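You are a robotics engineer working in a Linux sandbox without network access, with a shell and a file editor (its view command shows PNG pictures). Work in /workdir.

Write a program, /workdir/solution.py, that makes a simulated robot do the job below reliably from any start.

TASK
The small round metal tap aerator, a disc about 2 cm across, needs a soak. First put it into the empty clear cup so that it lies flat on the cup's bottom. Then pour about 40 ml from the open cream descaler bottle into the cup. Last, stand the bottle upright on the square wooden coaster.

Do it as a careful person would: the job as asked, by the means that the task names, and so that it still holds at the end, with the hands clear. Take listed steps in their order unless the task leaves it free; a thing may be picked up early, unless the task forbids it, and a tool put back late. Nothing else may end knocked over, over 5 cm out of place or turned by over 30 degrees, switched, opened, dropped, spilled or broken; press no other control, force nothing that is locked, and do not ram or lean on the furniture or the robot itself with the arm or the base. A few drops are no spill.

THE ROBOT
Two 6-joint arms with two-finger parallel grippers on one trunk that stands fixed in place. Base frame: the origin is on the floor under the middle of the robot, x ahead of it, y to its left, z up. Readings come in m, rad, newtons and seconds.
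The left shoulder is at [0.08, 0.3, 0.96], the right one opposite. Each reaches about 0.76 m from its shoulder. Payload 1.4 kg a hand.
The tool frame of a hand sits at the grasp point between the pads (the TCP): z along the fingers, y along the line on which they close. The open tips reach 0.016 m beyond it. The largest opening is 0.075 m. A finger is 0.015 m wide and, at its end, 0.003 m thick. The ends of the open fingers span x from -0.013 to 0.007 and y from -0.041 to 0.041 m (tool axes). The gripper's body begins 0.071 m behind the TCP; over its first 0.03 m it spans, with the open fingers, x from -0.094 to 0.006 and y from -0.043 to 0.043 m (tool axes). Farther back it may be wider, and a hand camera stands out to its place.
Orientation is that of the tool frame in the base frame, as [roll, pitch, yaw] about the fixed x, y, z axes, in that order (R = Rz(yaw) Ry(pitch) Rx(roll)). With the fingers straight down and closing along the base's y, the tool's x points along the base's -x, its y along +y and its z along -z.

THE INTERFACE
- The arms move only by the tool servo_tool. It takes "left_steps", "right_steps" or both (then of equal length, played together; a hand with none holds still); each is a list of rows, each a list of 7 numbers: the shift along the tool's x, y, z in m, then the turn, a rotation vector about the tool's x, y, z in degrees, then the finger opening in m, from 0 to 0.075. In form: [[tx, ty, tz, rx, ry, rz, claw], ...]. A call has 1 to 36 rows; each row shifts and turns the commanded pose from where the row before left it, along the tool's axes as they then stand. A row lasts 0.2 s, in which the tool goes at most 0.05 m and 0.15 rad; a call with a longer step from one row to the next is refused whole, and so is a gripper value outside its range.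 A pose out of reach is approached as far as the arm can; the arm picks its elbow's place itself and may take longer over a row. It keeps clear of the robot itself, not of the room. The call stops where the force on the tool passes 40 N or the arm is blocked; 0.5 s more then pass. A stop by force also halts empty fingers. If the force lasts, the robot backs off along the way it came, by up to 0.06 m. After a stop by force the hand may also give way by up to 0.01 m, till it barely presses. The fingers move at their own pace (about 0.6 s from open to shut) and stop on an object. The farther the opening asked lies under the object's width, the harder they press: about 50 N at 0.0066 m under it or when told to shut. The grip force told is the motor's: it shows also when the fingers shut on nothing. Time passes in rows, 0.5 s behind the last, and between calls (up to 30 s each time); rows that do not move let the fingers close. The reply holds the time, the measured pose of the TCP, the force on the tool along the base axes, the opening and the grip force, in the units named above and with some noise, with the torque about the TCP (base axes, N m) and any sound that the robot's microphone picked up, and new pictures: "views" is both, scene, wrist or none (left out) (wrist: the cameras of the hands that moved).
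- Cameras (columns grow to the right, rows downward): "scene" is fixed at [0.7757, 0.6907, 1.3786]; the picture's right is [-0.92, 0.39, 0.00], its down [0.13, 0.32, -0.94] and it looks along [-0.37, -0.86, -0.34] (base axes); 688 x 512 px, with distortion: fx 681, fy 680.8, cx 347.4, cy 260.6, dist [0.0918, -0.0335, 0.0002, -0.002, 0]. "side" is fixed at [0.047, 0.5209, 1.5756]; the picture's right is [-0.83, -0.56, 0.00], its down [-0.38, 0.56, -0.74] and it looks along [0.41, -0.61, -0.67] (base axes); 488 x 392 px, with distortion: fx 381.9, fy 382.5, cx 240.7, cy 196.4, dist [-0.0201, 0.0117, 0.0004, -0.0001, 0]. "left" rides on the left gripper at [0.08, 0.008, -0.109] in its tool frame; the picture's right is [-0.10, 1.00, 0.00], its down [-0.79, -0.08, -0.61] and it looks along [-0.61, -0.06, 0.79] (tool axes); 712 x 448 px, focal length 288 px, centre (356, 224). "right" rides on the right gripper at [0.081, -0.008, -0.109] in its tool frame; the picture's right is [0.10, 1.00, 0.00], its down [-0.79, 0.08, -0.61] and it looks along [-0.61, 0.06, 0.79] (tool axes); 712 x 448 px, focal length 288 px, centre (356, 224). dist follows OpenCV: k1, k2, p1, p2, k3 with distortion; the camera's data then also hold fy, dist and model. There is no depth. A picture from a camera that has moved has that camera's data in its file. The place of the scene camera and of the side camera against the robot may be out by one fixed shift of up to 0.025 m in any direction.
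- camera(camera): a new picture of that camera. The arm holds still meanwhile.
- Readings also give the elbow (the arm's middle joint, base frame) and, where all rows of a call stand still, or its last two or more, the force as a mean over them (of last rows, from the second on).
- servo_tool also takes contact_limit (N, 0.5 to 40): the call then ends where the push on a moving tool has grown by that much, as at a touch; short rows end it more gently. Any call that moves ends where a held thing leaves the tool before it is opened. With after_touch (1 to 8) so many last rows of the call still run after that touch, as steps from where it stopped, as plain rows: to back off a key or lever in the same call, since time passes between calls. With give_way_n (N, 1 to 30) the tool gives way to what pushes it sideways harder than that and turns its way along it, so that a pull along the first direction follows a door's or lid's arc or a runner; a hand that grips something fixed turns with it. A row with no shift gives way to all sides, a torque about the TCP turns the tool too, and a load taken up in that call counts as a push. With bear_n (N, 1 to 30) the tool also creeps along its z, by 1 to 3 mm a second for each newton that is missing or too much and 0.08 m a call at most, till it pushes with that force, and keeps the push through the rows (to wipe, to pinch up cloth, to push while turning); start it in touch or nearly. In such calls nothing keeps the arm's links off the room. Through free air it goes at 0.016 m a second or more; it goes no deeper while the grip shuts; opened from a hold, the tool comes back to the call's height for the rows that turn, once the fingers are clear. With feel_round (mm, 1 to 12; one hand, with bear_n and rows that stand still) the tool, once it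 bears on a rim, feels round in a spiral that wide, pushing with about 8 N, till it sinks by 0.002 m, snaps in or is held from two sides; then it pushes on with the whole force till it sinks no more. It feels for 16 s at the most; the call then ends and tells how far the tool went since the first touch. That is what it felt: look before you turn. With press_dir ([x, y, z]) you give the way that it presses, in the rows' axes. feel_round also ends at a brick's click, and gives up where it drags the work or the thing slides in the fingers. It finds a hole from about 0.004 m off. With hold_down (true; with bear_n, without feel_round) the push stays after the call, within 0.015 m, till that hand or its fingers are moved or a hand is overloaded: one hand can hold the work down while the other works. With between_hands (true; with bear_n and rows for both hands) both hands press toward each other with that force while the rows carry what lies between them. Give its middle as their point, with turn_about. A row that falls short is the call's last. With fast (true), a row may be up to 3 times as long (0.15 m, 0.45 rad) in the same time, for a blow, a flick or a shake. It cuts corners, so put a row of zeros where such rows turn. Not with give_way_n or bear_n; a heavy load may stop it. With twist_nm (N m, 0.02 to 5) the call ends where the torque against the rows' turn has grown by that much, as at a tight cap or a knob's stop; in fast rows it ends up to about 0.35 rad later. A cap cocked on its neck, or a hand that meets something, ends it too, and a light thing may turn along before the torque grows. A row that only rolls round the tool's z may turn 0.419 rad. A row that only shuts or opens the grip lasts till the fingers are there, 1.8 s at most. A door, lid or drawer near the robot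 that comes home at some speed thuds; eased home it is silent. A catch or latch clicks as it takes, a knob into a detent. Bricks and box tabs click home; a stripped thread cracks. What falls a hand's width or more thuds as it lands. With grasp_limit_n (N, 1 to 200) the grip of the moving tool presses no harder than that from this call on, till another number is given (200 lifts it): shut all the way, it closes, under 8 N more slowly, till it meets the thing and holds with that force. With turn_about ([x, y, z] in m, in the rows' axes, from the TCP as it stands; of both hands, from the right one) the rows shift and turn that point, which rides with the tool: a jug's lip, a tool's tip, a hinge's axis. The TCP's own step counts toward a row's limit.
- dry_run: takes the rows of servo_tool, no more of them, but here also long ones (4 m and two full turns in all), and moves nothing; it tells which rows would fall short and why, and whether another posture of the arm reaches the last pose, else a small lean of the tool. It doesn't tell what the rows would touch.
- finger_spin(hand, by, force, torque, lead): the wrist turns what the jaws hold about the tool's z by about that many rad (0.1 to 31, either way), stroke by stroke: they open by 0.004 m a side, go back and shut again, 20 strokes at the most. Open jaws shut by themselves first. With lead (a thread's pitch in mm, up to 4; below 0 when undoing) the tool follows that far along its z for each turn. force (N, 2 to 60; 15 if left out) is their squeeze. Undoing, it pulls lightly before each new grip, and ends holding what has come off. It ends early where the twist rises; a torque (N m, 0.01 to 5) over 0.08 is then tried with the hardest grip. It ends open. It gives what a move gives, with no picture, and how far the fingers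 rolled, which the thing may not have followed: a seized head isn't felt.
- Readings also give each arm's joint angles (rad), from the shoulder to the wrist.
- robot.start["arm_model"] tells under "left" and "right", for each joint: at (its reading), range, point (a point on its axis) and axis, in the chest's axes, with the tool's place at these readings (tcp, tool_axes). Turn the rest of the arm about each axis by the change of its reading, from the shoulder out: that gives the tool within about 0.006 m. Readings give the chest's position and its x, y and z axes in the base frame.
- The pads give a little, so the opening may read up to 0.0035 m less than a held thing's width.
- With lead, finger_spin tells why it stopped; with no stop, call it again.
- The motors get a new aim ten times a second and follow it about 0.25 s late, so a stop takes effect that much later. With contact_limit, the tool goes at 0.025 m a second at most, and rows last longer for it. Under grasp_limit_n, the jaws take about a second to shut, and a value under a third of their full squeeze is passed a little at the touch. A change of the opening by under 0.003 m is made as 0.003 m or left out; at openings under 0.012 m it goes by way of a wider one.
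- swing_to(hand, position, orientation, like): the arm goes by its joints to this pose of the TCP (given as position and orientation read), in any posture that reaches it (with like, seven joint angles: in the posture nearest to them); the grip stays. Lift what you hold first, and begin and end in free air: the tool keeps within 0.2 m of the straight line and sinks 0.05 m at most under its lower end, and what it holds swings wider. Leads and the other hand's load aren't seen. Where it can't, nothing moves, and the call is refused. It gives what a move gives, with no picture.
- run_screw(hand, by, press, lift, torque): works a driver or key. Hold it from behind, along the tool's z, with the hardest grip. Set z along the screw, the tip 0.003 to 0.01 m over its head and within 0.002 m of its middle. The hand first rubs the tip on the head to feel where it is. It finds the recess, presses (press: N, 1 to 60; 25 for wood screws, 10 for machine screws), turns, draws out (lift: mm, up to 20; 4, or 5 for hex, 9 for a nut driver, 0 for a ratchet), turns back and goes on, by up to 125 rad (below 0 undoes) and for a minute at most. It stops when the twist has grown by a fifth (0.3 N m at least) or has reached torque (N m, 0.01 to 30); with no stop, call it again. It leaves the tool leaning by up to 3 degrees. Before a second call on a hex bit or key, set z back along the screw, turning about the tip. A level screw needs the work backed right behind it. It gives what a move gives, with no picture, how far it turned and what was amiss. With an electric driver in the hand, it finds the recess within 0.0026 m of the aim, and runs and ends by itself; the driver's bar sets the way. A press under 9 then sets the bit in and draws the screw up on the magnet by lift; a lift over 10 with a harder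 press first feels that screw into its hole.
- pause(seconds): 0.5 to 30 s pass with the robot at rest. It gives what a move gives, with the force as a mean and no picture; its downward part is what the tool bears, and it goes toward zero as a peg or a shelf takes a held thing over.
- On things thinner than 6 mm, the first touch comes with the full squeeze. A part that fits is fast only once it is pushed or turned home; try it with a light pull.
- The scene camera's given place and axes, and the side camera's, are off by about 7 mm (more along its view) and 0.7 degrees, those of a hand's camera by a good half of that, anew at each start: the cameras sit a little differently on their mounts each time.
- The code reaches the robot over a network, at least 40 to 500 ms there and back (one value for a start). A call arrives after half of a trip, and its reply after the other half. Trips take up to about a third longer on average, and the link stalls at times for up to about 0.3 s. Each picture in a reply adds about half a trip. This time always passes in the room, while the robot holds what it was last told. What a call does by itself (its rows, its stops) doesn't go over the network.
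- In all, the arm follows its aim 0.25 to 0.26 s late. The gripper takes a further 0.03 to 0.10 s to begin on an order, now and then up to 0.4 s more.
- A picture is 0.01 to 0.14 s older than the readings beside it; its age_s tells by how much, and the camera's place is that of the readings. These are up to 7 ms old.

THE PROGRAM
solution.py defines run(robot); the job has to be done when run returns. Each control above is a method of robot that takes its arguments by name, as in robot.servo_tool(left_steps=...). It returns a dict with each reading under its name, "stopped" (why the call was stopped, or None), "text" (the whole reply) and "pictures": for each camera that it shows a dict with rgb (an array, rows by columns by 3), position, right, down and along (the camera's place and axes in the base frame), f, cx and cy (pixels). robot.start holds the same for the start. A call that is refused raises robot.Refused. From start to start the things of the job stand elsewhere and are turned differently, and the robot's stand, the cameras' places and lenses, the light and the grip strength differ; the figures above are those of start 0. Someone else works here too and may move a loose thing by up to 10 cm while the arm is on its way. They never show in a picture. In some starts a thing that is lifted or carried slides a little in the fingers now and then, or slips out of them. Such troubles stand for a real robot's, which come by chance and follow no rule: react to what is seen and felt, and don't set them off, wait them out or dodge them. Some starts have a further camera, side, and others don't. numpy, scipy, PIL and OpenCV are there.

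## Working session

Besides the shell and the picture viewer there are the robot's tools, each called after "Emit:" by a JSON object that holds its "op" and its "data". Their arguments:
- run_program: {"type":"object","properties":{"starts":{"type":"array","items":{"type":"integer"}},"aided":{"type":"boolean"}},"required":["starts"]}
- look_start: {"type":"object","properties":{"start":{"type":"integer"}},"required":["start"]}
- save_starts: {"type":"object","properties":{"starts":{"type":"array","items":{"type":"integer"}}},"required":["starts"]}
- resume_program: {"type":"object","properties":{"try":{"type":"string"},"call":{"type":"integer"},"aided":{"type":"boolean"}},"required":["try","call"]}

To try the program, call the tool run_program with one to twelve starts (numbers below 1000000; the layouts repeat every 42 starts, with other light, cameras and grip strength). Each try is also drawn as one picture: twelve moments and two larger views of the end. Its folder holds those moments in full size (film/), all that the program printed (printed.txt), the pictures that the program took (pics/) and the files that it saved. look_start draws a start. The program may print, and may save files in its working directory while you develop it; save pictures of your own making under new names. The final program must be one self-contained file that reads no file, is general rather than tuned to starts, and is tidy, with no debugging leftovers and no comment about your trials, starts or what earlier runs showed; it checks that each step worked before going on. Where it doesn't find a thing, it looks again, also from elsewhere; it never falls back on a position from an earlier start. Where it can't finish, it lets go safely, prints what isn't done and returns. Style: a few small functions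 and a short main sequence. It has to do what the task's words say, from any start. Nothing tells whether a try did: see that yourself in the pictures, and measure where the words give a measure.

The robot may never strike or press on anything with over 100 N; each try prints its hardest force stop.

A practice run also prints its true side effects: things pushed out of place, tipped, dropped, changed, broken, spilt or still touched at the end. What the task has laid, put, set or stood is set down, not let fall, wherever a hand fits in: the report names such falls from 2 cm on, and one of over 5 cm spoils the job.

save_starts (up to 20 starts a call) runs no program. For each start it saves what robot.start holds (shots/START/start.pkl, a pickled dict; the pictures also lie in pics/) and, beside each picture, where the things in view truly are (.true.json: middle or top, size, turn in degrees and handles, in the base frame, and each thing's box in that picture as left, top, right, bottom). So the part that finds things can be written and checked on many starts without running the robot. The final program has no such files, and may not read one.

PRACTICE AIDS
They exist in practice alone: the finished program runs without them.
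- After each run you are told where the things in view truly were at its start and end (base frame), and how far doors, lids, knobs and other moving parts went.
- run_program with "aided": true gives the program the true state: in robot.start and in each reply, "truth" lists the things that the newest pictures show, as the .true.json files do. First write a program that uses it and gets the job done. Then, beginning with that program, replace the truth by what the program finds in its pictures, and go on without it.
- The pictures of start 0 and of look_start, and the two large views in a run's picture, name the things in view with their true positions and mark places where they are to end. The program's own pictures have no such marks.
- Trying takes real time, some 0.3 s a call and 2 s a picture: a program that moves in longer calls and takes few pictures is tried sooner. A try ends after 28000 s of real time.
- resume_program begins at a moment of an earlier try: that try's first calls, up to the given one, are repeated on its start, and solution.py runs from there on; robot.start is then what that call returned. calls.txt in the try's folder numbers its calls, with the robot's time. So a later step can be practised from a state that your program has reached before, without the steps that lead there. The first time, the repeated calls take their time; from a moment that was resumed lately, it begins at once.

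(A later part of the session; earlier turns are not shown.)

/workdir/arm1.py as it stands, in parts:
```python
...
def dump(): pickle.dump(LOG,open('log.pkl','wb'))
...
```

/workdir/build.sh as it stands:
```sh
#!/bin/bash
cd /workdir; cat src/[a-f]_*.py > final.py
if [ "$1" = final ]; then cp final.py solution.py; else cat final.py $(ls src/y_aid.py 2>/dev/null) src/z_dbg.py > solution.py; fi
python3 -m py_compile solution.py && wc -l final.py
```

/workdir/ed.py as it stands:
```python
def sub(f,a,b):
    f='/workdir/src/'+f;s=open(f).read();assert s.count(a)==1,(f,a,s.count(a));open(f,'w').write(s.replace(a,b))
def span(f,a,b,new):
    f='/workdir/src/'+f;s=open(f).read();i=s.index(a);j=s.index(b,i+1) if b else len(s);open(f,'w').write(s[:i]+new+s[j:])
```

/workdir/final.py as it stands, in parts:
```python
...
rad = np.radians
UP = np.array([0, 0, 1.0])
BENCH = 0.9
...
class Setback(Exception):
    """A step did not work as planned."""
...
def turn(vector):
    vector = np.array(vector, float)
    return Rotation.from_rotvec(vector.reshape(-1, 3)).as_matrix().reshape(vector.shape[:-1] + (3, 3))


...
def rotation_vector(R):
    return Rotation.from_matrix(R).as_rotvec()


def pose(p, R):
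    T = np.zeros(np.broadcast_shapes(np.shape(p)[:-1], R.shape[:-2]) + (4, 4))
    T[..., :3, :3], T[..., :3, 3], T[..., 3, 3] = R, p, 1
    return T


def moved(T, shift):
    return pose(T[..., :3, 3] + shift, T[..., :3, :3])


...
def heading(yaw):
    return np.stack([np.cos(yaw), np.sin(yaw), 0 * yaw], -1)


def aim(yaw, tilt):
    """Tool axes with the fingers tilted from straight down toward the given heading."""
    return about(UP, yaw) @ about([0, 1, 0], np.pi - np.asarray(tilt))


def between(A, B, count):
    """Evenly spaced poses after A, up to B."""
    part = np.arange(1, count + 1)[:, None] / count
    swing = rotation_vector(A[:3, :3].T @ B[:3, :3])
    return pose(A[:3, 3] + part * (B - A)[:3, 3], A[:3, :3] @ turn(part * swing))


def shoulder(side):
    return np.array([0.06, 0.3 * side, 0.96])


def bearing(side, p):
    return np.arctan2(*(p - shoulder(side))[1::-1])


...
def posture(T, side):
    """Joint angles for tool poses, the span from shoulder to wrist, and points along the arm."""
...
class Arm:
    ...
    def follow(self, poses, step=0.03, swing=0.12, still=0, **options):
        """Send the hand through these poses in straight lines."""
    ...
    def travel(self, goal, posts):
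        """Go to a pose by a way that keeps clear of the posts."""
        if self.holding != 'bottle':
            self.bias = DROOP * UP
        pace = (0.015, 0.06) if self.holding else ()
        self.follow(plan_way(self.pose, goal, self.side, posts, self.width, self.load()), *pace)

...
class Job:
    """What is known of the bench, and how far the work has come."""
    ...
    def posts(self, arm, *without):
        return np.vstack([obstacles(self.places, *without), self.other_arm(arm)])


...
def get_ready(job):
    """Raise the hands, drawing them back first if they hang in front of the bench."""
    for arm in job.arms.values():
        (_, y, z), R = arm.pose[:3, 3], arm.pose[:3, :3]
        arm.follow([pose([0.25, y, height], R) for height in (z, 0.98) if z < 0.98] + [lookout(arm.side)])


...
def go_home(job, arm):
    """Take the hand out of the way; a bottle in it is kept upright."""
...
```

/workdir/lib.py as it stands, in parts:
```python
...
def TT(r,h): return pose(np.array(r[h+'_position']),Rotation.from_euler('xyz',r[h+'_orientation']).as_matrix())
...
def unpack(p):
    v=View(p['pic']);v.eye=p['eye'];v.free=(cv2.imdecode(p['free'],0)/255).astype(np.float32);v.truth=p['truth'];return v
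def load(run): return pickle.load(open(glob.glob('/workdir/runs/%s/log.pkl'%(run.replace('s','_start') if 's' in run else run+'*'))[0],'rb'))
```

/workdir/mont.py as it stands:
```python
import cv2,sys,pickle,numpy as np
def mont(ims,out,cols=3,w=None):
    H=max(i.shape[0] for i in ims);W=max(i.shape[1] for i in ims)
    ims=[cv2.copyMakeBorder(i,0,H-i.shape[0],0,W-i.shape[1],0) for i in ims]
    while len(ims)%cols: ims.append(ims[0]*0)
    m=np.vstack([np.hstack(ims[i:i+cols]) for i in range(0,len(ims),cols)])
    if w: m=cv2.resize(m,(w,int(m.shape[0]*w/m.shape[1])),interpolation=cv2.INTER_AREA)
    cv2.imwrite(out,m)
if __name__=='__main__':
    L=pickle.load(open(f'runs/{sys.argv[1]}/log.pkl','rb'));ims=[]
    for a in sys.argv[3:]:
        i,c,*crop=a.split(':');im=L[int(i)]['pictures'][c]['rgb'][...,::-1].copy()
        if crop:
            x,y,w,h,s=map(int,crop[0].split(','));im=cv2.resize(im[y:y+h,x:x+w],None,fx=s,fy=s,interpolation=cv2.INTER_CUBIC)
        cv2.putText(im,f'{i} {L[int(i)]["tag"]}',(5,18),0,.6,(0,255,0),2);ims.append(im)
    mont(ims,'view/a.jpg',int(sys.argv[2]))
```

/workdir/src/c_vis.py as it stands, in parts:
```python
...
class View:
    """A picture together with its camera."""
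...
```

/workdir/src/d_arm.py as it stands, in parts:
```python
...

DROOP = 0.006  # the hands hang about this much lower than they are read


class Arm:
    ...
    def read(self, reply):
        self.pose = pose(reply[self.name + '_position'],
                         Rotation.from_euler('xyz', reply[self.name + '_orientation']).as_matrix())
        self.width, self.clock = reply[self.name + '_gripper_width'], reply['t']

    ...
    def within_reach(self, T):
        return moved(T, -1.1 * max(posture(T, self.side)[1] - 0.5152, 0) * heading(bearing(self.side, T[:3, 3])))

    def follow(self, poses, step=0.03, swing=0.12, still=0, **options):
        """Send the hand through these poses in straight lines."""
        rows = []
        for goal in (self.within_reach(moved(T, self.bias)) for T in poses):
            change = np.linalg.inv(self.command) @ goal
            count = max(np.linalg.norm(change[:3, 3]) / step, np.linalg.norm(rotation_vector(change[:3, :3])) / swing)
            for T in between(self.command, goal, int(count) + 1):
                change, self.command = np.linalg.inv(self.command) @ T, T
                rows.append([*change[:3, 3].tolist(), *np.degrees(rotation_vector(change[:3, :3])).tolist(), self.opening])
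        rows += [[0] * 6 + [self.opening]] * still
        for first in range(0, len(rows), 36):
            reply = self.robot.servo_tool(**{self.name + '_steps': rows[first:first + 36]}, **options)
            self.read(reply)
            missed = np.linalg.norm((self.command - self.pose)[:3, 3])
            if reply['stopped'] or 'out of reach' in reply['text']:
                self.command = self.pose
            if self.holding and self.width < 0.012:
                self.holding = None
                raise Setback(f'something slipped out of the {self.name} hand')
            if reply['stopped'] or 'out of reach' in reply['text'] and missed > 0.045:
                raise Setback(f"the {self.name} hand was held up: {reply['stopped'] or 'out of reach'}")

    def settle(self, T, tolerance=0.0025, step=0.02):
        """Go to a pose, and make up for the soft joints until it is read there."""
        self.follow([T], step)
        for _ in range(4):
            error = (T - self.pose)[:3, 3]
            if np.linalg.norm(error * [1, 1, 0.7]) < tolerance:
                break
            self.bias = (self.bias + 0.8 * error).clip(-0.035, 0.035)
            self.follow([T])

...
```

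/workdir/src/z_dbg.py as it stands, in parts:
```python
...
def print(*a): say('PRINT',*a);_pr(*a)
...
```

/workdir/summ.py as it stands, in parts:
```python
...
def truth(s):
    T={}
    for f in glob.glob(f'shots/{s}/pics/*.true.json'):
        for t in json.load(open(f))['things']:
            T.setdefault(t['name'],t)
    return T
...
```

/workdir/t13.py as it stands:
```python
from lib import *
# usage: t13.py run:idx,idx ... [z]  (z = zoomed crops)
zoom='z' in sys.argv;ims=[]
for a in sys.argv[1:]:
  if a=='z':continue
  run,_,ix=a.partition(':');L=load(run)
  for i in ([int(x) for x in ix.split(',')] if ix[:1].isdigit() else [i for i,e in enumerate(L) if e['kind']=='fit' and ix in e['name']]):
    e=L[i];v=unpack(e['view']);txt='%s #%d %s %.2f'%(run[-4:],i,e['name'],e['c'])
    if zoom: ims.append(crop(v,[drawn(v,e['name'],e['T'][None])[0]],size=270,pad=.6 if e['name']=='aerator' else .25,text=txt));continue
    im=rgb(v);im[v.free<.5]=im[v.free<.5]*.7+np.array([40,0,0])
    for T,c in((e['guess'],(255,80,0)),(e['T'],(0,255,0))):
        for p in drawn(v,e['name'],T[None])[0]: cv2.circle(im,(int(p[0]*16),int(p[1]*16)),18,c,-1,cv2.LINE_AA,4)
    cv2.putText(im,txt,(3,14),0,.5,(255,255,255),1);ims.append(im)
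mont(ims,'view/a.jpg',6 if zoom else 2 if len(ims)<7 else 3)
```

```bash
cd /workdir && python3 t13.py 014s4:7,8 014s8:10 014s5:7 013s1:bottle | tail -3; python3 - <<'E'
from lib import *
for r in ('013s1','013s3','013s13','014s5','014s8','014s11','014s16','014s2'):
    L=load(r);print(r,[(i,round(float(e['c']),2)) for i,e in enumerate(L) if e['kind']=='fit' and e['name']=='bottle'])
E
```

```text
013s1 [(7, 2.65), (8, 2.76), (9, 2.68), (10, 2.59), (45, 2.77), (47, 2.25)]
013s3 [(7, 1.85), (8, 1.95), (9, 1.39), (10, 2.81), (42, 2.0), (44, 2.52)]
013s13 [(7, 2.7), (8, 2.75), (9, 2.49), (10, 1.62), (46, 2.03), (48, 1.55)]
014s5 [(7, 1.43), (8, 1.24), (9, 2.13), (10, 1.95), (46, 1.44), (47, 2.13)]
014s8 [(8, 0.41), (10, 1.45), (11, 0.73), (13, 0.32), (15, 1.6), (16, 0.66), (18, 1.42), (19, 0.73)]
014s11 []
014s16 []
014s2 []
```

View /workdir/view/a.jpg

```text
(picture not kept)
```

```bash
cd /workdir && cat > t34.py <<'E'
from lib import *
import json
for run,ix in(('014s4',(7,8,10,16)),('014s8',(8,10,15)),('014s5',(7,8)),('013s1',(7,8))):
  L=load(run)
  for i in ix:
    e=L[i];v=unpack(e['view']);t=v.truth['bottle']
    side=min((1,-1),key=lambda s:np.linalg.norm(e['arms'][s][:3,3]-v.eye));T=e['arms'][side]
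    j,sp,_=posture(T,side)
    print(run,i,'bottle',t['centre'],t['foot_top_z'],'eye',v.eye.round(3),'along',v.axes[2].round(2),'tcp',T[:3,3].round(3),'j',j.round(2),'span %.3f'%sp,'age',v.pic.get('age_s') if hasattr(v,'pic') else e['view']['pic'].get('age_s'))
E
python3 t34.py; ls runs/014_start4 runs/014_start4/pics | head -30; sed -n 40,50p runs/014_start4/calls.txt | cut -c1-300; python3 -c "
import json;d=json.load(open('shots/4/pics/000_scene.true.json'))
for t in d['things']: print(t['name'],t.get('centre'),t.get('size'))"
```

```text
014s4 7 bottle [0.736, -0.042, 0.965] [0.9, 1.03] eye [ 0.512 -0.138  1.029] along [ 0.91  0.41 -0.1 ] tcp [ 0.639 -0.077  1.013] j [ 0.37  1.02  0.35  0.94 -0.    0.01] span 0.515 age 0.03
014s4 8 bottle [0.736, -0.042, 0.965] [0.9, 1.03] eye [ 0.568 -0.149  0.929] along [0.84 0.38 0.38] tcp [ 0.689 -0.09   0.974] j [ 0.31  0.76  1.34 -0.26  0.05 -0.01] span 0.440 age 0.051
014s4 10 bottle [0.736, -0.042, 0.965] [0.9, 1.03] eye [ 0.519 -0.137  1.03 ] along [ 0.91  0.41 -0.1 ] tcp [ 0.637 -0.08   1.016] j [0.36 1.01 0.36 0.95 0.   0.01] span 0.515 age 0.025
014s4 16 bottle [0.765, -0.05, 0.965] [0.9, 1.03] eye [ 0.518 -0.147  1.027] along [ 0.92  0.39 -0.1 ] tcp [ 0.642 -0.091  1.011] j [ 0.35  1.    0.39  0.93 -0.01  0.  ] span 0.515 age 0.026
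014s8 8 bottle [0.708, -0.057, 0.965] [0.9, 1.03] eye [ 0.514 -0.14   1.034] along [ 0.91  0.4  -0.04] tcp [ 0.634 -0.087  1.026] j [0.35 0.86 0.62 0.8  0.01 0.  ] span 0.507 age 0.114
014s8 10 bottle [0.708, -0.057, 0.965] [0.9, 1.03] eye [ 0.517 -0.143  1.03 ] along [ 0.91  0.41 -0.05] tcp [ 0.634 -0.086  1.024] j [ 0.36  0.86  0.62  0.8   0.01 -0.  ] span 0.507 age 0.128
014s8 15 bottle [0.708, -0.057, 0.965] [0.9, 1.03] eye [ 0.516 -0.143  1.031] along [ 0.91  0.41 -0.05] tcp [ 0.634 -0.086  1.025] j [0.35 0.86 0.62 0.8  0.01 0.  ] span 0.507 age 0.127
014s5 7 bottle [0.719, -0.106, 0.965] [0.9, 1.03] eye [ 0.504 -0.096  1.029] along [ 1.   -0.04 -0.05] tcp [ 0.631 -0.098  1.024] j [ 0.42  0.99  0.35  1.01 -0.38  0.37] span 0.515 age 0.129
014s5 8 bottle [0.719, -0.106, 0.965] [0.9, 1.03] eye [ 0.551 -0.095  0.974] along [ 0.95 -0.04  0.31] tcp [ 0.67  -0.097  1.016] j [ 0.43  0.73  1.13  0.1  -0.51  0.21] span 0.465 age 0.102
013s1 7 bottle [0.743, -0.171, 0.965] [0.9, 1.03] eye [ 0.557 -0.235  0.959] along [0.89 0.35 0.3 ] tcp [ 0.676 -0.192  0.997] j [ 0.13  0.61  1.42 -0.09  0.17 -0.06] span 0.429 age 0.02
013s1 8 bottle [0.743, -0.171, 0.965] [0.9, 1.03] eye [ 0.602 -0.216  0.948] along [0.88 0.36 0.32] tcp [ 0.72  -0.172  0.99 ] j [ 0.16  0.81  1.13 -0.03  0.16 -0.06] span 0.466 age 0.034
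runs/014_start4:
calls.txt
film
film.png
log.pkl
out.txt
pics
printed.txt
solution.py

runs/014_start4/pics:
000_left.json
000_left.png
000_right.json
000_right.png
000_scene.json
000_scene.png
000_side.json
000_side.png
005_left.json
005_left.png
007_left.json
007_left.png
010_right.json
010_right.png
012_right.json
012_right.png
013_scene.json
013_scene.png
014_side.json
40 51.7 s servo_tool
41 53.6 s servo_tool
42 56.0 s servo_tool
43 56.2 s camera
44 59.2 s servo_tool
45 61.2 s servo_tool
46 63.0 s servo_tool
47 66.7 s servo_tool
48 66.9 s camera
49 68.8 s servo_tool
50 69.9 s servo_tool
tap aerator [0.66, 0.209, 0.906] [0.022, 0.021, 0.012]
dosing cup [0.464, 0.113, 0.93] [0.06, 0.057, 0.06]
descaler bottle [0.736, -0.042, 0.965] [0.06, 0.058, 0.13]
split wooden coaster [0.475, -0.072, 0.906] [0.09, 0.09, 0.012]
paint pad [0.48, 0.316, 0.927] [0.08, 0.05, 0.055]
dish soap bottle flip lid [0.184, -0.532, 0.776] None
soap bar [0.169, -0.536, 0.973] [0.078, 0.048, 0.027]
pressure sprayer [0.58, -0.305, 1.006] [0.234, 0.124, 0.212]
soap bar [0.166, -0.536, 1.0] [0.078, 0.048, 0.027]
dish soap bottle flip lid [0.185, -0.586, 0.776] None
soap bar [0.168, -0.606, 0.973] [0.078, 0.048, 0.027]
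dish soap bottle [0.184, -0.533, 0.666] [0.064, 0.04, 0.212]
soap bar [0.167, -0.606, 1.0] [0.078, 0.048, 0.027]
touch-up paint tray [0.48, 0.61, 0.91] [0.1, 0.07, 0.02]
sprayer vent key [0.626, -0.304, 1.056] None
toothpaste tube [0.046, -0.527, 1.03] [0.046, 0.032, 0.14]
```

```bash
cd /workdir && cat > src/y_aid.py <<'E'

def run(robot):
    job=Job(robot);get_ready(job);rec=[]
    job.places={k:np.r_[t['centre'][:2],BENCH] for k,t in TRUTH.items()}
    for side,tilt,z in((-1,48,1.012),(-1,74,1.09),(1,40,1.06)):
        arm=job.arms[side];foot=job.places['bottle'];way=bearing(side,foot)
        ds=np.arange(.3,.8,.0005);Ts=pose(shoulder(side)*[1,1,0]+z*UP+ds[:,None]*heading(way),aim(way,rad(tilt)));sp=posture(Ts,side)[1]
        for n,s in enumerate((.42,.46,.48,.49,.50,.505,.51,.515,.505,.49,.46)):
            T=Ts[abs(sp-s).argmin()]
            if n==0: arm.travel(T,job.posts(arm))
            else: arm.follow([T],.01)
            r=robot.camera(camera=arm.name);rec.append(dict(side=side,tilt=tilt,span=s,T=T,reply={k:v for k,v in r.items()}))
        go_home(job,arm)
    pickle.dump(rec,open('rec.pkl','wb'))
E
./build.sh
```

```text
1010 final.py
```

Emit:
{"op": "run_program", "data": {"starts": [4,8], "aided": true}}

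```text
start 4: the program ran to its end; ended at 74 s after 74 calls; force stops 0; side effects: none; picture: runs/016_start4/film.png
truly, at the start (base frame, m): tap aerator middle [0.66, 0.209, 0.906], turned 84.0 degrees; dosing cup middle [0.464, 0.113, 0.93], turned 163.0 degrees; descaler bottle middle [0.736, -0.042, 0.965], turned -152.0 degrees; split wooden coaster middle [0.475, -0.072, 0.906], turned 142.0 degrees; paint pad middle [0.48, 0.316, 0.927], turned -90.0 degrees; dish soap bottle flip lid middle [0.184, -0.532, 0.776], turned to -0.0 degrees (shut 0.0, open 150.0); soap bar middle [0.169, -0.536, 0.973], turned 179.0 degrees; pressure sprayer middle [0.58, -0.305, 1.006], turned -90.0 degrees; soap bar middle [0.166, -0.536, 1.0], turned -177.0 degrees; dish soap bottle flip lid middle [0.185, -0.586, 0.776], turned to -0.0 degrees (shut 0.0, open 150.0); soap bar middle [0.168, -0.606, 0.973], turned 177.0 degrees; dish soap bottle middle [0.184, -0.533, 0.666], turned 179.0 degrees; soap bar middle [0.167, -0.606, 1.0], turned 179.0 degrees; touch-up paint tray middle [0.48, 0.61, 0.91], turned -90.0 degrees; sprayer vent key middle [0.626, -0.304, 1.056], slid to -0.0 (shut 0.0, open 0.003); toothpaste tube middle [0.046, -0.527, 1.03], turned -179.0 degrees
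truly, at the end (base frame, m): tap aerator middle [0.66, 0.209, 0.906], turned 84.0 degrees; dosing cup middle [0.464, 0.113, 0.93], turned 163.0 degrees; descaler bottle middle [0.736, -0.042, 0.965], turned -152.0 degrees; split wooden coaster middle [0.475, -0.072, 0.906], turned 142.0 degrees; sprayer pump handle middle [0.58, -0.304, 1.141], slid to -0.0 (shut 0.0, open 0.09); sprayer thumb trigger middle [0.58, -0.366, 1.105], slid to -0.0 (shut 0.0, open 0.003); paint pad middle [0.48, 0.316, 0.927], turned -90.0 degrees; pressure sprayer middle [0.58, -0.305, 1.006], turned -90.0 degrees; sprayer vent key middle [0.626, -0.304, 1.056], slid to -0.0 (shut 0.0, open 0.003); soap bar middle [0.166, -0.536, 1.0], turned -177.0 degrees; soap bar middle [0.169, -0.536, 0.973], turned 179.0 degrees; toothpaste tube middle [0.046, -0.527, 1.03], turned -179.0 degrees; soap bar middle [0.167, -0.606, 1.0], turned 179.0 degrees; soap bar middle [0.168, -0.606, 0.973], turned 177.0 degrees
truly, parts that move: dish soap bottle flip lid turns from 0 (shut) to 150 (open) degrees: -0 at the start, -0 to -0 on the way, -0 at the end; dish soap bottle flip lid turns from 0 (shut) to 150 (open) degrees: -0 at the start, -0 to -0 on the way, -0 at the end; sprayer vent key slides from 0 (shut) to 3 (open) mm: -0 at the start, -0 to -0 on the way, -0 at the end; sprayer pump handle slides from 0 (shut) to 90 (open) mm: -0 at the start, -0 to -0 on the way, -0 at the end; right tool drawer slides from 0 (shut) to 336 (open) mm: 0 at the start, 0 to 0 on the way, 0 at the end; parts drawer b2 slides from 0 (shut) to 105 (open) mm: 0 at the start, 0 to 0 on the way, 0 at the end; parts drawer c2 slides from 0 (shut) to 105 (open) mm: 0 at the start, 0 to 0 on the way, 0 at the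 end; parts drawer b1 slides from 0 (shut) to 105 (open) mm: 0 at the start, 0 to 0 on the way, 0 at the end

start 8: the program ran to its end; ended at 66 s after 74 calls; force stops 0; side effects: none; picture: runs/016_start8/film.png
truly, at the start (base frame, m): tap aerator middle [0.483, 0.219, 0.906], turned -79.0 degrees; dosing cup middle [0.707, 0.155, 0.93], turned -4.0 degrees; descaler bottle middle [0.708, -0.057, 0.965], turned 55.0 degrees; split wooden coaster middle [0.532, -0.006, 0.906], turned 30.0 degrees; paint pad middle [0.53, 0.312, 0.927], turned -90.0 degrees; touch-up paint tray middle [0.53, 0.46, 0.91], turned -90.0 degrees; pressure sprayer middle [0.63, -0.309, 1.006], turned -90.0 degrees; right tool drawer middle [0.636, -0.23, 0.761], slid to 0.0 (shut 0.0, open 0.336); left tool drawer middle [0.636, 0.43, 0.761], slid to 0.0 (shut 0.0, open 0.336); sprayer vent key middle [0.676, -0.308, 1.056], slid to -0.0 (shut 0.0, open 0.003); sprayer thumb trigger middle [0.63, -0.37, 1.105], slid to -0.0 (shut 0.0, open 0.003); sprayer pump handle middle [0.63, -0.308, 1.141], slid to -0.0 (shut 0.0, open 0.09); trimmer battery middle [0.58, 0.6, 0.932], turned -90.0 degrees; glue gun middle [0.769, 0.35, 0.915], turned -90.0 degrees; glue gun trigger middle [0.772, 0.367, 0.915], slid to -0.0 (shut 0.0, open 0.014); soap bar middle [0.219, -0.686, 0.973], turned 179.0 degrees
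truly, at the end (base frame, m): tap aerator middle [0.483, 0.219, 0.906], turned -79.0 degrees; dosing cup middle [0.707, 0.155, 0.93], turned -4.0 degrees; descaler bottle middle [0.708, -0.057, 0.965], turned 55.0 degrees; split wooden coaster middle [0.532, -0.006, 0.906], turned 30.0 degrees; sprayer pump handle middle [0.63, -0.308, 1.141], slid to -0.0 (shut 0.0, open 0.09); paint pad middle [0.53, 0.312, 0.927], turned -90.0 degrees; sprayer thumb trigger middle [0.63, -0.37, 1.105], slid to -0.0 (shut 0.0, open 0.003); pressure sprayer middle [0.63, -0.309, 1.006], turned -90.0 degrees; sprayer vent key middle [0.676, -0.308, 1.056], slid to -0.0 (shut 0.0, open 0.003); touch-up paint tray middle [0.53, 0.46, 0.91], turned -90.0 degrees
truly, parts that move: right tool drawer slides from 0 (shut) to 336 (open) mm: 0 at the start, 0 to 0 on the way, 0 at the end; left tool drawer slides from 0 (shut) to 336 (open) mm: 0 at the start, 0 to 0 on the way, 0 at the end; sprayer vent key slides from 0 (shut) to 3 (open) mm: -0 at the start, -0 to -0 on the way, -0 at the end; sprayer thumb trigger slides from 0 (shut) to 3 (open) mm: -0 at the start, -0 to -0 on the way, -0 at the end; sprayer pump handle slides from 0 (shut) to 90 (open) mm: -0 at the start, -0 to -0 on the way, -0 at the end; glue gun trigger slides from 0 (shut) to 14 (open) mm: -0 at the start, -0 to -0 on the way, -0 at the end; lantern switch turns from 0 (shut) to 40 (open) degrees: 0 at the start, 0 to 0 on the way, 0 at the end; parts drawer b1 slides from 0 (shut) to 105 (open) mm: 0 at the start, 0 to 0 on the way, 0 at the end
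```

```bash
cd /workdir && cat > t35.py <<'E'
from lib import *
for run in sys.argv[1:]:
  rec=pickle.load(open(f'runs/{run}/rec.pkl','rb'));sift=cv2.SIFT_create(1500);ref=None
  for n,e in enumerate(rec):
    nm='left' if e['side']>0 else 'right';r=e['reply'];p=r['pictures'][nm];v=View(p)
    g=cv2.cvtColor(p['rgb'],cv2.COLOR_RGB2GRAY);m=np.full(g.shape,255,np.uint8);m[170:,150:570]=0
    k,d=sift.detectAndCompute(g,m);uv=np.array([a.pt for a in k]);rays=np.c_[(uv-v.centre)/v.focal,np.ones(len(uv))];rays/=np.linalg.norm(rays,axis=1,keepdims=True);rays=rays@v.axes
    if n%11==0: ref=(rays,d,v.eye)
    ms=[a for a,b in cv2.BFMatcher().knnMatch(ref[1],d,2) if a.distance<.75*b.distance]
    A=ref[0][[a.queryIdx for a in ms]];B=rays[[a.trainIdx for a in ms]]
    # landmarks taken on plane x=1.05 (or the bench)
    t=np.where(A[:,0]>.2,(1.05-ref[2][0])/A[:,0],1);t=np.where(A[:,2]<-.02,np.minimum(t,(.9-ref[2][2])/A[:,2]),t);P=ref[2]+t[:,None]*A-v.eye;P/=np.linalg.norm(P,axis=1,keepdims=True)
    s=least_squares(lambda w:(B@turn(w).T-P).ravel(),np.zeros(3),loss='cauchy',f_scale=.01)
    w=np.degrees(s.x);way=np.arctan2(v.axes[2][1],v.axes[2][0]);pitch=w@heading(way+np.pi/2)
    T=TT(r,nm);print(run[-6:],nm,e['tilt'],'%.3f read %.3f'%(e['span'],posture(T,e['side'])[1]),'n',len(ms),'down %.1f yaw %.1f'%(pitch,w[2]),np.round(r[nm+'_joint angles'],2),((T-e['T'])[:3,3]*1e3).round())
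E
python3 t35.py 016_start4 016_start8
```

```text
Traceback (most recent call last):
  File "/workdir/t35.py", line 15, in <module>
    T=TT(r,nm);print(run[-6:],nm,e['tilt'],'%.3f read %.3f'%(e['span'],posture(T,e['side'])[1]),'n',len(ms),'down %.1f yaw %.1f'%(pitch,w[2]),np.round(r[nm+'_joint angles'],2),((T-e['T'])[:3,3]*1e3).round())
  File "/workdir/lib.py", line 6, in TT
    def TT(r,h): return pose(np.array(r[h+'_position']),Rotation.from_euler('xyz',r[h+'_orientation']).as_matrix())
                                      ~^^^^^^^^^^^^^^^
KeyError: 'right_position'
```

```bash
cd /workdir && python3 - <<'E'
import pickle
r=pickle.load(open('runs/016_start4/rec.pkl','rb'))[3]['reply'];print(r.keys(),r['text'][:400],{k:v for k,v in r['pictures']['right'].items() if k!='rgb'})
E
sed -i 's/T=TT(r,nm);print.*/print(run[-6:],nm,e["tilt"],"%.3f"%e["span"],"n",len(ms),"down %.1f yaw %.1f"%(pitch,w[2]),v.eye.round(3),v.axes[2].round(2))/' t35.py; python3 t35.py 016_start4 016_start8
```

```text
dict_keys(['stopped', 'text', 'taken', 'truth', 'pictures']) taken {'position': array([ 0.489 , -0.1424,  1.0337]), 'right': array([-0.4111,  0.9089, -0.0696]), 'down': array([0.0335, 0.0913, 0.9953]), 'along': array([ 0.9109,  0.4069, -0.0679]), 'f': 288.3, 'cx': 356.0, 'cy': 224.0, 'age_s': 0.035}
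start4 right 48 0.420 n 464 down -0.0 yaw -0.0 [ 0.41  -0.172  1.033] [ 0.91  0.41 -0.07]
start4 right 48 0.460 n 180 down 0.6 yaw -0.1 [ 0.456 -0.155  1.033] [ 0.91  0.41 -0.07]
start4 right 48 0.480 n 170 down 0.7 yaw -0.1 [ 0.478 -0.147  1.034] [ 0.91  0.41 -0.07]
start4 right 48 0.490 n 148 down 0.7 yaw -0.3 [ 0.489 -0.142  1.034] [ 0.91  0.41 -0.07]
start4 right 48 0.500 n 129 down 0.7 yaw -0.3 [ 0.499 -0.138  1.034] [ 0.91  0.41 -0.07]
start4 right 48 0.505 n 118 down 0.8 yaw -0.4 [ 0.506 -0.136  1.035] [ 0.91  0.41 -0.07]
start4 right 48 0.510 n 121 down 0.9 yaw -0.3 [ 0.51  -0.134  1.033] [ 0.91  0.41 -0.08]
start4 right 48 0.515 n 119 down 0.9 yaw -0.5 [ 0.513 -0.133  1.036] [ 0.91  0.41 -0.07]
start4 right 48 0.505 n 137 down 6.9 yaw 0.1 [ 0.507 -0.136  1.027] [ 0.91  0.41 -0.08]
start4 right 48 0.490 n 147 down 1.2 yaw 0.1 [ 0.489 -0.143  1.019] [ 0.91  0.41 -0.11]
start4 right 48 0.460 n 172 down 0.7 yaw 0.0 [ 0.458 -0.156  1.027] [ 0.91  0.41 -0.09]
start4 right 74 0.420 n 590 down -0.0 yaw -0.0 [ 0.489 -0.144  1.052] [0.85 0.38 0.37]
start4 right 74 0.460 n 194 down 0.5 yaw 0.5 [ 0.532 -0.127  1.051] [0.85 0.38 0.37]
start4 right 74 0.480 n 197 down 0.7 yaw 0.5 [ 0.555 -0.118  1.053] [0.85 0.38 0.37]
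start4 right 74 0.490 n 173 down 0.9 yaw 0.5 [ 0.566 -0.114  1.053] [0.85 0.38 0.37]
start4 right 74 0.500 n 146 down 0.9 yaw 0.6 [ 0.576 -0.11   1.053] [0.85 0.38 0.37]
start4 right 74 0.505 n 137 down 1.1 yaw 0.4 [ 0.581 -0.108  1.053] [0.85 0.38 0.37]
start4 right 74 0.510 n 154 down -0.4 yaw 0.2 [ 0.587 -0.106  1.053] [0.85 0.38 0.37]
start4 right 74 0.515 n 154 down 0.4 yaw 0.3 [ 0.588 -0.105  1.051] [0.85 0.38 0.36]
start4 right 74 0.505 n 138 down 8.4 yaw 1.5 [ 0.583 -0.107  1.048] [0.85 0.38 0.37]
start4 right 74 0.490 n 158 down 3.0 yaw 1.0 [ 0.564 -0.114  1.028] [0.87 0.39 0.31]
start4 right 74 0.460 n 205 down 1.0 yaw 0.9 [ 0.535 -0.126  1.042] [0.86 0.38 0.35]
start4 left 40 0.420 n 231 down -0.0 yaw -0.0 [0.321 0.178 1.104] [ 0.85 -0.49 -0.21]
start4 left 40 0.460 n 74 down 0.4 yaw -0.2 [0.373 0.151 1.1  ] [ 0.85 -0.49 -0.21]
start4 left 40 0.480 n 45 down 0.6 yaw -0.2 [0.396 0.139 1.101] [ 0.85 -0.49 -0.21]
start4 left 40 0.490 n 41 down 0.7 yaw -0.2 [0.408 0.132 1.101] [ 0.85 -0.49 -0.2 ]
start4 left 40 0.500 n 37 down 0.8 yaw -0.1 [0.42  0.127 1.102] [ 0.85 -0.49 -0.2 ]
start4 left 40 0.505 n 26 down 0.4 yaw 0.7 [0.426 0.123 1.102] [ 0.85 -0.49 -0.2 ]
start4 left 40 0.510 n 28 down 0.2 yaw -0.6 [0.431 0.12  1.102] [ 0.84 -0.49 -0.21]
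start4 left 40 0.515 n 27 down 1.2 yaw -0.0 [0.433 0.12  1.1  ] [ 0.84 -0.49 -0.21]
start4 left 40 0.505 n 34 down 6.1 yaw -0.1 [0.427 0.123 1.099] [ 0.85 -0.49 -0.2 ]
start4 left 40 0.490 n 47 down 0.9 yaw -0.1 [0.41  0.132 1.093] [ 0.84 -0.49 -0.24]
start4 left 40 0.460 n 65 down 0.5 yaw -0.3 [0.374 0.15  1.097] [ 0.84 -0.49 -0.23]
start8 right 48 0.420 n 409 down 0.0 yaw 0.0 [ 0.409 -0.178  1.032] [ 0.91  0.41 -0.08]
start8 right 48 0.460 n 95 down -0.4 yaw -0.0 [ 0.457 -0.16   1.034] [ 0.91  0.41 -0.06]
start8 right 48 0.480 n 82 down -0.4 yaw -0.1 [ 0.479 -0.152  1.035] [ 0.91  0.41 -0.06]
start8 right 48 0.490 n 76 down -0.5 yaw -0.3 [ 0.49  -0.148  1.035] [ 0.91  0.41 -0.06]
start8 right 48 0.500 n 87 down -0.5 yaw -0.1 [ 0.501 -0.144  1.034] [ 0.91  0.41 -0.06]
start8 right 48 0.505 n 87 down 0.0 yaw -0.1 [ 0.506 -0.142  1.032] [ 0.91  0.41 -0.07]
start8 right 48 0.510 n 88 down 1.5 yaw -0.1 [ 0.512 -0.14   1.035] [ 0.91  0.41 -0.06]
start8 right 48 0.515 n 76 down 1.3 yaw 0.0 [ 0.513 -0.139  1.036] [ 0.91  0.41 -0.06]
start8 right 48 0.505 n 75 down -3.3 yaw -0.4 [ 0.505 -0.142  1.021] [ 0.91  0.41 -0.12]
start8 right 48 0.490 n 86 down -8.3 yaw -1.0 [ 0.492 -0.148  1.03 ] [ 0.91  0.41 -0.08]
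start8 right 48 0.460 n 107 down -0.4 yaw -0.1 [ 0.459 -0.159  1.028] [ 0.91  0.41 -0.09]
start8 right 74 0.420 n 749 down -0.0 yaw 0.0 [ 0.484 -0.149  1.048] [0.86 0.38 0.35]
start8 right 74 0.460 n 237 down -0.4 yaw 0.2 [ 0.532 -0.132  1.052] [0.85 0.37 0.38]
start8 right 74 0.480 n 172 down -0.6 yaw 1.2 [ 0.554 -0.123  1.053] [0.85 0.38 0.38]
start8 right 74 0.490 n 179 down -0.7 yaw 1.4 [ 0.565 -0.118  1.053] [0.85 0.38 0.38]
start8 right 74 0.500 n 158 down -0.4 yaw -0.4 [ 0.576 -0.115  1.052] [0.85 0.38 0.38]
start8 right 74 0.505 n 159 down -0.1 yaw 1.4 [ 0.581 -0.113  1.051] [0.85 0.38 0.37]
start8 right 74 0.510 n 150 down 1.3 yaw 0.2 [ 0.587 -0.111  1.052] [0.85 0.38 0.38]
start8 right 74 0.515 n 174 down 2.3 yaw 1.2 [ 0.59  -0.11   1.052] [0.84 0.38 0.38]
start8 right 74 0.505 n 145 down -4.1 yaw -0.2 [ 0.582 -0.113  1.032] [0.86 0.38 0.33]
start8 right 74 0.490 n 139 down -9.9 yaw -1.4 [ 0.568 -0.118  1.047] [0.85 0.38 0.37]
start8 right 74 0.460 n 229 down -1.2 yaw 0.7 [ 0.534 -0.13   1.044] [0.85 0.38 0.36]
start8 left 40 0.420 n 146 down 0.0 yaw 0.0 [0.315 0.167 1.103] [ 0.83 -0.52 -0.2 ]
start8 left 40 0.460 n 32 down -0.5 yaw -0.2 [0.366 0.14  1.099] [ 0.83 -0.52 -0.2 ]
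start8 left 40 0.480 n 16 down -0.9 yaw -0.0 [0.39  0.127 1.1  ] [ 0.83 -0.52 -0.2 ]
start8 left 40 0.490 n 15 down -1.0 yaw -0.3 [0.402 0.12  1.101] [ 0.83 -0.52 -0.2 ]
start8 left 40 0.500 n 15 down -1.3 yaw -0.4 [0.413 0.114 1.101] [ 0.83 -0.52 -0.2 ]
start8 left 40 0.505 n 16 down -1.5 yaw -0.4 [0.419 0.111 1.101] [ 0.83 -0.52 -0.2 ]
start8 left 40 0.510 n 14 down -1.3 yaw -0.6 [0.425 0.107 1.101] [ 0.83 -0.52 -0.2 ]
start8 left 40 0.515 n 14 down -1.2 yaw -0.7 [0.427 0.106 1.102] [ 0.83 -0.52 -0.2 ]
start8 left 40 0.505 n 13 down -1.3 yaw -0.4 [0.42  0.11  1.094] [ 0.82 -0.52 -0.23]
start8 left 40 0.490 n 17 down -0.9 yaw -0.2 [0.404 0.119 1.096] [ 0.82 -0.52 -0.22]
start8 left 40 0.460 n 38 down -0.3 yaw -0.2 [0.369 0.138 1.097] [ 0.82 -0.52 -0.22]
```

```bash
cd /workdir && python3 - <<'E'
from ed import *
span('d_arm.py','    def follow(','    def settle(','''    def stations(self, goal, step, swing):
        """Poses on the straight way to goal, so close that neither the hand nor a joint moves fast."""
        way = np.concatenate([self.command[None], between(self.command, goal, 400)])
        change = np.linalg.inv(way[0]) @ way[1]
        least = max(np.linalg.norm(change[:3, 3]) / step, np.linalg.norm(rotation_vector(change[:3, :3])) / swing)
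        rows = (abs(np.diff(posture(way, self.side)[0][:, :3], axis=0)).max(1) / JOINT_STEP).clip(least + 1e-6).cumsum()
        return way[1:][np.searchsorted(rows, np.linspace(0, rows[-1], int(rows[-1]) + 2)[1:])]

    def follow(self, poses, step=0.03, swing=0.12, still=0, **options):
        """Send the hand through these poses in straight lines."""
        rows = []
        for goal in poses:
            for T in self.stations(self.within_reach(moved(goal, self.bias)), step, swing):
                change, self.command = np.linalg.inv(self.command) @ T, T
                rows.append([*change[:3, 3].tolist(), *np.degrees(rotation_vector(change[:3, :3])).tolist(), self.opening])
        rows += [[0] * 6 + [self.opening]] * still
        for first in range(0, len(rows), 36):
            reply = self.robot.servo_tool(**{self.name + '_steps': rows[first:first + 36]}, **options)
            self.read(reply)
            missed = np.linalg.norm((self.command - self.pose)[:3, 3])
            if reply['stopped'] or 'out of reach' in reply['text']:
                self.command = self.pose
            if self.holding and self.width < 0.012:
                self.holding = None
                raise Setback(f'something slipped out of the {self.name} hand')
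            if reply['stopped'] or 'out of reach' in reply['text'] and missed > 0.045:
                raise Setback(f"the {self.name} hand was held up: {reply['stopped'] or 'out of reach'}")

''')
sub('d_arm.py',"DROOP = 0.006  # the hands hang about this much lower than they are read\n","DROOP = 0.006  # the hands hang about this much lower than they are read\nJOINT_STEP = 0.12  # a joint that turns much farther in one row sets the soft arm swinging\n")
E
cat > src/y_aid.py <<'E'

def run(robot):
    global JOINT_STEP
    job=Job(robot);get_ready(job);rec=[]
    job.places={k:np.r_[t['centre'][:2],BENCH] for k,t in TRUTH.items()}
    side,tilt,z=-1,48,1.03
    arm=job.arms[side];foot=job.places['bottle'];way=bearing(side,foot)
    ds=np.arange(.3,.8,.0005);Ts=pose(shoulder(side)*[1,1,0]+z*UP+ds[:,None]*heading(way),aim(way,rad(tilt)));sp=posture(Ts,side)[1]
    at=lambda s:Ts[abs(sp-s).argmin()]
    arm.travel(at(.42),job.posts(arm))
    def series(tag,n):
        rr=[]
        for k in range(n):
            r=robot.camera(camera=arm.name);q=robot.pause(seconds=.5);rr.append((r['pictures'][arm.name],q))
        rec.append((tag,rr))
    series('travel',4)
    for JOINT_STEP,n in((9,8),(.2,4),(.12,4),(.06,4)):
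        for s in(.515,.505,.42):
            arm.follow([at(s)]);series('%.2f to %.3f'%(JOINT_STEP,s),n)
    pickle.dump(rec,open('rec.pkl','wb'))
E
./build.sh
cat > t36.py <<'E'
from lib import *
sift=cv2.SIFT_create(800)
def feats(p):
    v=View(p);g=cv2.cvtColor(p['rgb'],cv2.COLOR_RGB2GRAY);m=np.full(g.shape,255,np.uint8);m[170:,150:570]=0
    k,d=sift.detectAndCompute(g,m);uv=np.array([a.pt for a in k]);rays=np.c_[(uv-v.centre)/v.focal,np.ones(len(uv))];rays/=np.linalg.norm(rays,axis=1,keepdims=True);return rays@v.axes,d,v
for run in sys.argv[1:]:
  for tag,rr in pickle.load(open(f'runs/{run}/rec.pkl','rb')):
    A0,d0,v0=feats(rr[-1][0]);out=[];rd=[]
    for p,q in rr[:-1]:
        B,d,v=feats(p);ms=[a for a,b in cv2.BFMatcher().knnMatch(d0,d,2) if a.distance<.75*b.distance]
        A=A0[[a.queryIdx for a in ms]];B=B[[a.trainIdx for a in ms]]
        s=least_squares(lambda w:(B@turn(w).T-A).ravel(),np.zeros(3),loss='cauchy',f_scale=.01)
        out.append('%5.1f'%(np.degrees(s.x)@heading(np.arctan2(v.axes[2][1],v.axes[2][0])+np.pi/2)));rd.append('%5.1f'%((v.eye-v0.eye)[2]*1e3))
    print(tag,'| pitch err',*out,'| read z',*rd,'| t',round(rr[1][1]['t']-rr[0][1]['t'],2))
E
```

```text
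1017 final.py
```

Emit:
{"op": "run_program", "data": {"starts": [4], "aided": true}}

```text
start 4: the program ran to its end; ended at 124 s after 143 calls; force stops 0; side effects: none; picture: runs/017_start4/film.png
truly, at the start (base frame, m): tap aerator middle [0.66, 0.209, 0.906], turned 84.0 degrees; dosing cup middle [0.464, 0.113, 0.93], turned 163.0 degrees; descaler bottle middle [0.736, -0.042, 0.965], turned -152.0 degrees; split wooden coaster middle [0.475, -0.072, 0.906], turned 142.0 degrees; paint pad middle [0.48, 0.316, 0.927], turned -90.0 degrees; dish soap bottle flip lid middle [0.184, -0.532, 0.776], turned to -0.0 degrees (shut 0.0, open 150.0); soap bar middle [0.169, -0.536, 0.973], turned 179.0 degrees; pressure sprayer middle [0.58, -0.305, 1.006], turned -90.0 degrees; soap bar middle [0.166, -0.536, 1.0], turned -177.0 degrees; dish soap bottle flip lid middle [0.185, -0.586, 0.776], turned to -0.0 degrees (shut 0.0, open 150.0); soap bar middle [0.168, -0.606, 0.973], turned 177.0 degrees; dish soap bottle middle [0.184, -0.533, 0.666], turned 179.0 degrees; soap bar middle [0.167, -0.606, 1.0], turned 179.0 degrees; touch-up paint tray middle [0.48, 0.61, 0.91], turned -90.0 degrees; sprayer vent key middle [0.626, -0.304, 1.056], slid to -0.0 (shut 0.0, open 0.003); toothpaste tube middle [0.046, -0.527, 1.03], turned -179.0 degrees
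truly, at the end (base frame, m): tap aerator middle [0.66, 0.209, 0.906], turned 84.0 degrees; dosing cup middle [0.464, 0.113, 0.93], turned 163.0 degrees; descaler bottle middle [0.736, -0.042, 0.965], turned -152.0 degrees; split wooden coaster middle [0.475, -0.072, 0.906], turned 142.0 degrees; pressure sprayer middle [0.58, -0.305, 1.006], turned -90.0 degrees; sprayer vent key middle [0.626, -0.304, 1.056], slid to -0.0 (shut 0.0, open 0.003); sprayer pump handle middle [0.58, -0.304, 1.141], slid to -0.0 (shut 0.0, open 0.09); right tool drawer middle [0.586, -0.08, 0.761], slid to 0.0 (shut 0.0, open 0.336); paint pad middle [0.48, 0.316, 0.927], turned -90.0 degrees; descaler cap middle [0.75, 0.12, 0.91], turned 0.0 degrees; pipe elbow middle [0.892, -0.13, 1.005], turned -90.0 degrees; pipe nut middle [0.884, -0.206, 1.0], turned -90.0 degrees; pipe coupling middle [0.884, -0.024, 1.01], turned -90.0 degrees; pipe coupling middle [0.884, -0.115, 0.925], turned -90.0 degrees; pipe elbow middle [0.892, -0.039, 1.09], turned -90.0 degrees; pipe tee middle [0.892, -0.214, 1.09], turned -90.0 degrees
truly, parts that move: dish soap bottle flip lid turns from 0 (shut) to 150 (open) degrees: -0 at the start, -0 to -0 on the way, -0 at the end; dish soap bottle flip lid turns from 0 (shut) to 150 (open) degrees: -0 at the start, -0 to -0 on the way, -0 at the end; sprayer vent key slides from 0 (shut) to 3 (open) mm: -0 at the start, -0 to -0 on the way, -0 at the end; sprayer pump handle slides from 0 (shut) to 90 (open) mm: -0 at the start, -0 to -0 on the way, -0 at the end; right tool drawer slides from 0 (shut) to 336 (open) mm: 0 at the start, 0 to 0 on the way, 0 at the end; parts drawer b2 slides from 0 (shut) to 105 (open) mm: 0 at the start, 0 to 0 on the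 way, 0 at the end; parts drawer c2 slides from 0 (shut) to 105 (open) mm: 0 at the start, 0 to 0 on the way, 0 at the end; parts drawer b1 slides from 0 (shut) to 105 (open) mm: 0 at the start, 0 to 0 on the way, 0 at the end
```

```bash
cd /workdir && python3 t36.py 017_start4
```

```text
travel | pitch err   0.0   0.0   0.0 | read z  -0.2  -0.1   0.0 | t 1.4
9.00 to 0.515 | pitch err  -7.8   0.0   0.0   0.0   0.0   0.0  -0.0 | read z   5.4  -0.4  -0.3  -0.2  -0.2  -0.1   0.0 | t 1.6
9.00 to 0.505 | pitch err   3.9   0.0   0.0   0.0   0.0   0.0   0.0 | read z   0.6  -0.2  -0.1  -0.1  -0.1  -0.1  -0.1 | t 1.4
9.00 to 0.420 | pitch err   0.4   0.1   0.1   0.0   0.1   0.0   0.0 | read z  -1.6  -1.1  -0.9  -0.7  -0.4  -0.2  -0.1 | t 1.4
0.20 to 0.515 | pitch err  -9.7   0.0   0.0 | read z   6.3  -0.2  -0.1 | t 1.4
0.20 to 0.505 | pitch err   5.8   0.0  -0.0 | read z  -2.1  -0.1  -0.1 | t 1.4
0.20 to 0.420 | pitch err   0.0   0.0  -0.0 | read z  -0.3  -0.1  -0.1 | t 1.4
0.12 to 0.515 | pitch err  -7.7  -0.0  -0.0 | read z   1.6   0.0   0.0 | t 1.5
0.12 to 0.505 | pitch err   6.0   0.0   0.0 | read z  -2.4  -0.2  -0.1 | t 1.4
0.12 to 0.420 | pitch err  -0.0  -0.0  -0.0 | read z   0.1   0.1   0.0 | t 1.4
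0.06 to 0.515 | pitch err  -0.3  -0.0  -0.0 | read z   1.4   0.3   0.2 | t 1.4
0.06 to 0.505 | pitch err   3.9   0.1   0.0 | read z  -2.6  -0.4  -0.2 | t 1.4
0.06 to 0.420 | pitch err   0.0  -0.0   0.0 | read z   0.2   0.1   0.0 | t 1.5
```

```bash
cd /workdir && cat > src/y_aid.py <<'E'

def run(robot):
    global JOINT_STEP
    job=Job(robot);get_ready(job);rec=[]
    job.places={k:np.r_[t['centre'][:2],BENCH] for k,t in TRUTH.items()}
    side,tilt,z=-1,48,1.03
    arm=job.arms[side];foot=job.places['bottle'];way=bearing(side,foot)
    ds=np.arange(.3,.8,.0005);Ts=pose(shoulder(side)*[1,1,0]+z*UP+ds[:,None]*heading(way),aim(way,rad(tilt)));sp=posture(Ts,side)[1]
    at=lambda s:Ts[abs(sp-s).argmin()]
    arm.travel(at(.47),job.posts(arm));last=[None];rd=arm.read
    def read(r): last[0]=r;rd(r)
    arm.read=read
    for seq in((.515,.505,.47),(.51,.50,.47)):
      for still in(0,1,2,3):
        for s in seq:
            arm.follow([at(s)],still=still,views='wrist');a=last[0]
            if s!=.47: arm.follow([],still=5,views='wrist');rec.append(('%.3f still %d'%(s,still),[(r['pictures'][arm.name],r) for r in(a,last[0])]))
    pickle.dump(rec,open('rec.pkl','wb'))
E
./build.sh; sed -i "s/^    print(tag.*/    print(tag,'| pitch err',*out,'| read z',*rd,'age',rr[0][0]['age_s'],np.round(rr[0][1]['right_joint angles'],2)[[1,3,4]],np.round(rr[1][1]['right_joint angles'],2)[[1,3,4]])/" t36.py
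```

```text
1017 final.py
```

Emit:
{"op": "run_program", "data": {"starts": [4], "aided": true}}

```text
start 4: the program ran to its end; ended at 82 s after 43 calls; force stops 0; side effects: none; picture: runs/018_start4/film.png
truly, at the start (base frame, m): tap aerator middle [0.66, 0.209, 0.906], turned 84.0 degrees; dosing cup middle [0.464, 0.113, 0.93], turned 163.0 degrees; descaler bottle middle [0.736, -0.042, 0.965], turned -152.0 degrees; split wooden coaster middle [0.475, -0.072, 0.906], turned 142.0 degrees; paint pad middle [0.48, 0.316, 0.927], turned -90.0 degrees; dish soap bottle flip lid middle [0.184, -0.532, 0.776], turned to -0.0 degrees (shut 0.0, open 150.0); soap bar middle [0.169, -0.536, 0.973], turned 179.0 degrees; pressure sprayer middle [0.58, -0.305, 1.006], turned -90.0 degrees; soap bar middle [0.166, -0.536, 1.0], turned -177.0 degrees; dish soap bottle flip lid middle [0.185, -0.586, 0.776], turned to -0.0 degrees (shut 0.0, open 150.0); soap bar middle [0.168, -0.606, 0.973], turned 177.0 degrees; dish soap bottle middle [0.184, -0.533, 0.666], turned 179.0 degrees; soap bar middle [0.167, -0.606, 1.0], turned 179.0 degrees; touch-up paint tray middle [0.48, 0.61, 0.91], turned -90.0 degrees; sprayer vent key middle [0.626, -0.304, 1.056], slid to -0.0 (shut 0.0, open 0.003); toothpaste tube middle [0.046, -0.527, 1.03], turned -179.0 degrees
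truly, at the end (base frame, m): tap aerator middle [0.66, 0.209, 0.906], turned 84.0 degrees; dosing cup middle [0.464, 0.113, 0.93], turned 163.0 degrees; descaler bottle middle [0.736, -0.042, 0.965], turned -152.0 degrees; split wooden coaster middle [0.475, -0.072, 0.906], turned 142.0 degrees; sprayer vent key middle [0.626, -0.304, 1.056], slid to -0.0 (shut 0.0, open 0.003); pressure sprayer middle [0.58, -0.305, 1.006], turned -90.0 degrees; sprayer pump handle middle [0.58, -0.304, 1.141], slid to -0.0 (shut 0.0, open 0.09); right tool drawer middle [0.586, -0.08, 0.761], slid to 0.0 (shut 0.0, open 0.336); paint pad middle [0.48, 0.316, 0.927], turned -90.0 degrees; descaler cap middle [0.75, 0.12, 0.91], turned 0.0 degrees; pipe coupling middle [0.884, -0.024, 1.01], turned -90.0 degrees; pipe elbow middle [0.892, -0.13, 1.005], turned -90.0 degrees; pipe elbow middle [0.892, -0.039, 1.09], turned -90.0 degrees; pipe coupling middle [0.884, -0.115, 0.925], turned -90.0 degrees; pipe nut middle [0.884, -0.206, 1.0], turned -90.0 degrees; pipe nut middle [0.884, -0.032, 0.915], turned -90.0 degrees
truly, parts that move: dish soap bottle flip lid turns from 0 (shut) to 150 (open) degrees: -0 at the start, -0 to -0 on the way, -0 at the end; dish soap bottle flip lid turns from 0 (shut) to 150 (open) degrees: -0 at the start, -0 to -0 on the way, -0 at the end; sprayer vent key slides from 0 (shut) to 3 (open) mm: -0 at the start, -0 to -0 on the way, -0 at the end; sprayer pump handle slides from 0 (shut) to 90 (open) mm: -0 at the start, -0 to -0 on the way, -0 at the end; right tool drawer slides from 0 (shut) to 336 (open) mm: 0 at the start, 0 to 0 on the way, 0 at the end; parts drawer b2 slides from 0 (shut) to 105 (open) mm: 0 at the start, 0 to 0 on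 the way, 0 at the end; parts drawer c2 slides from 0 (shut) to 105 (open) mm: 0 at the start, 0 to 0 on the way, 0 at the end; parts drawer b1 slides from 0 (shut) to 105 (open) mm: 0 at the start, 0 to 0 on the way, 0 at the end
```

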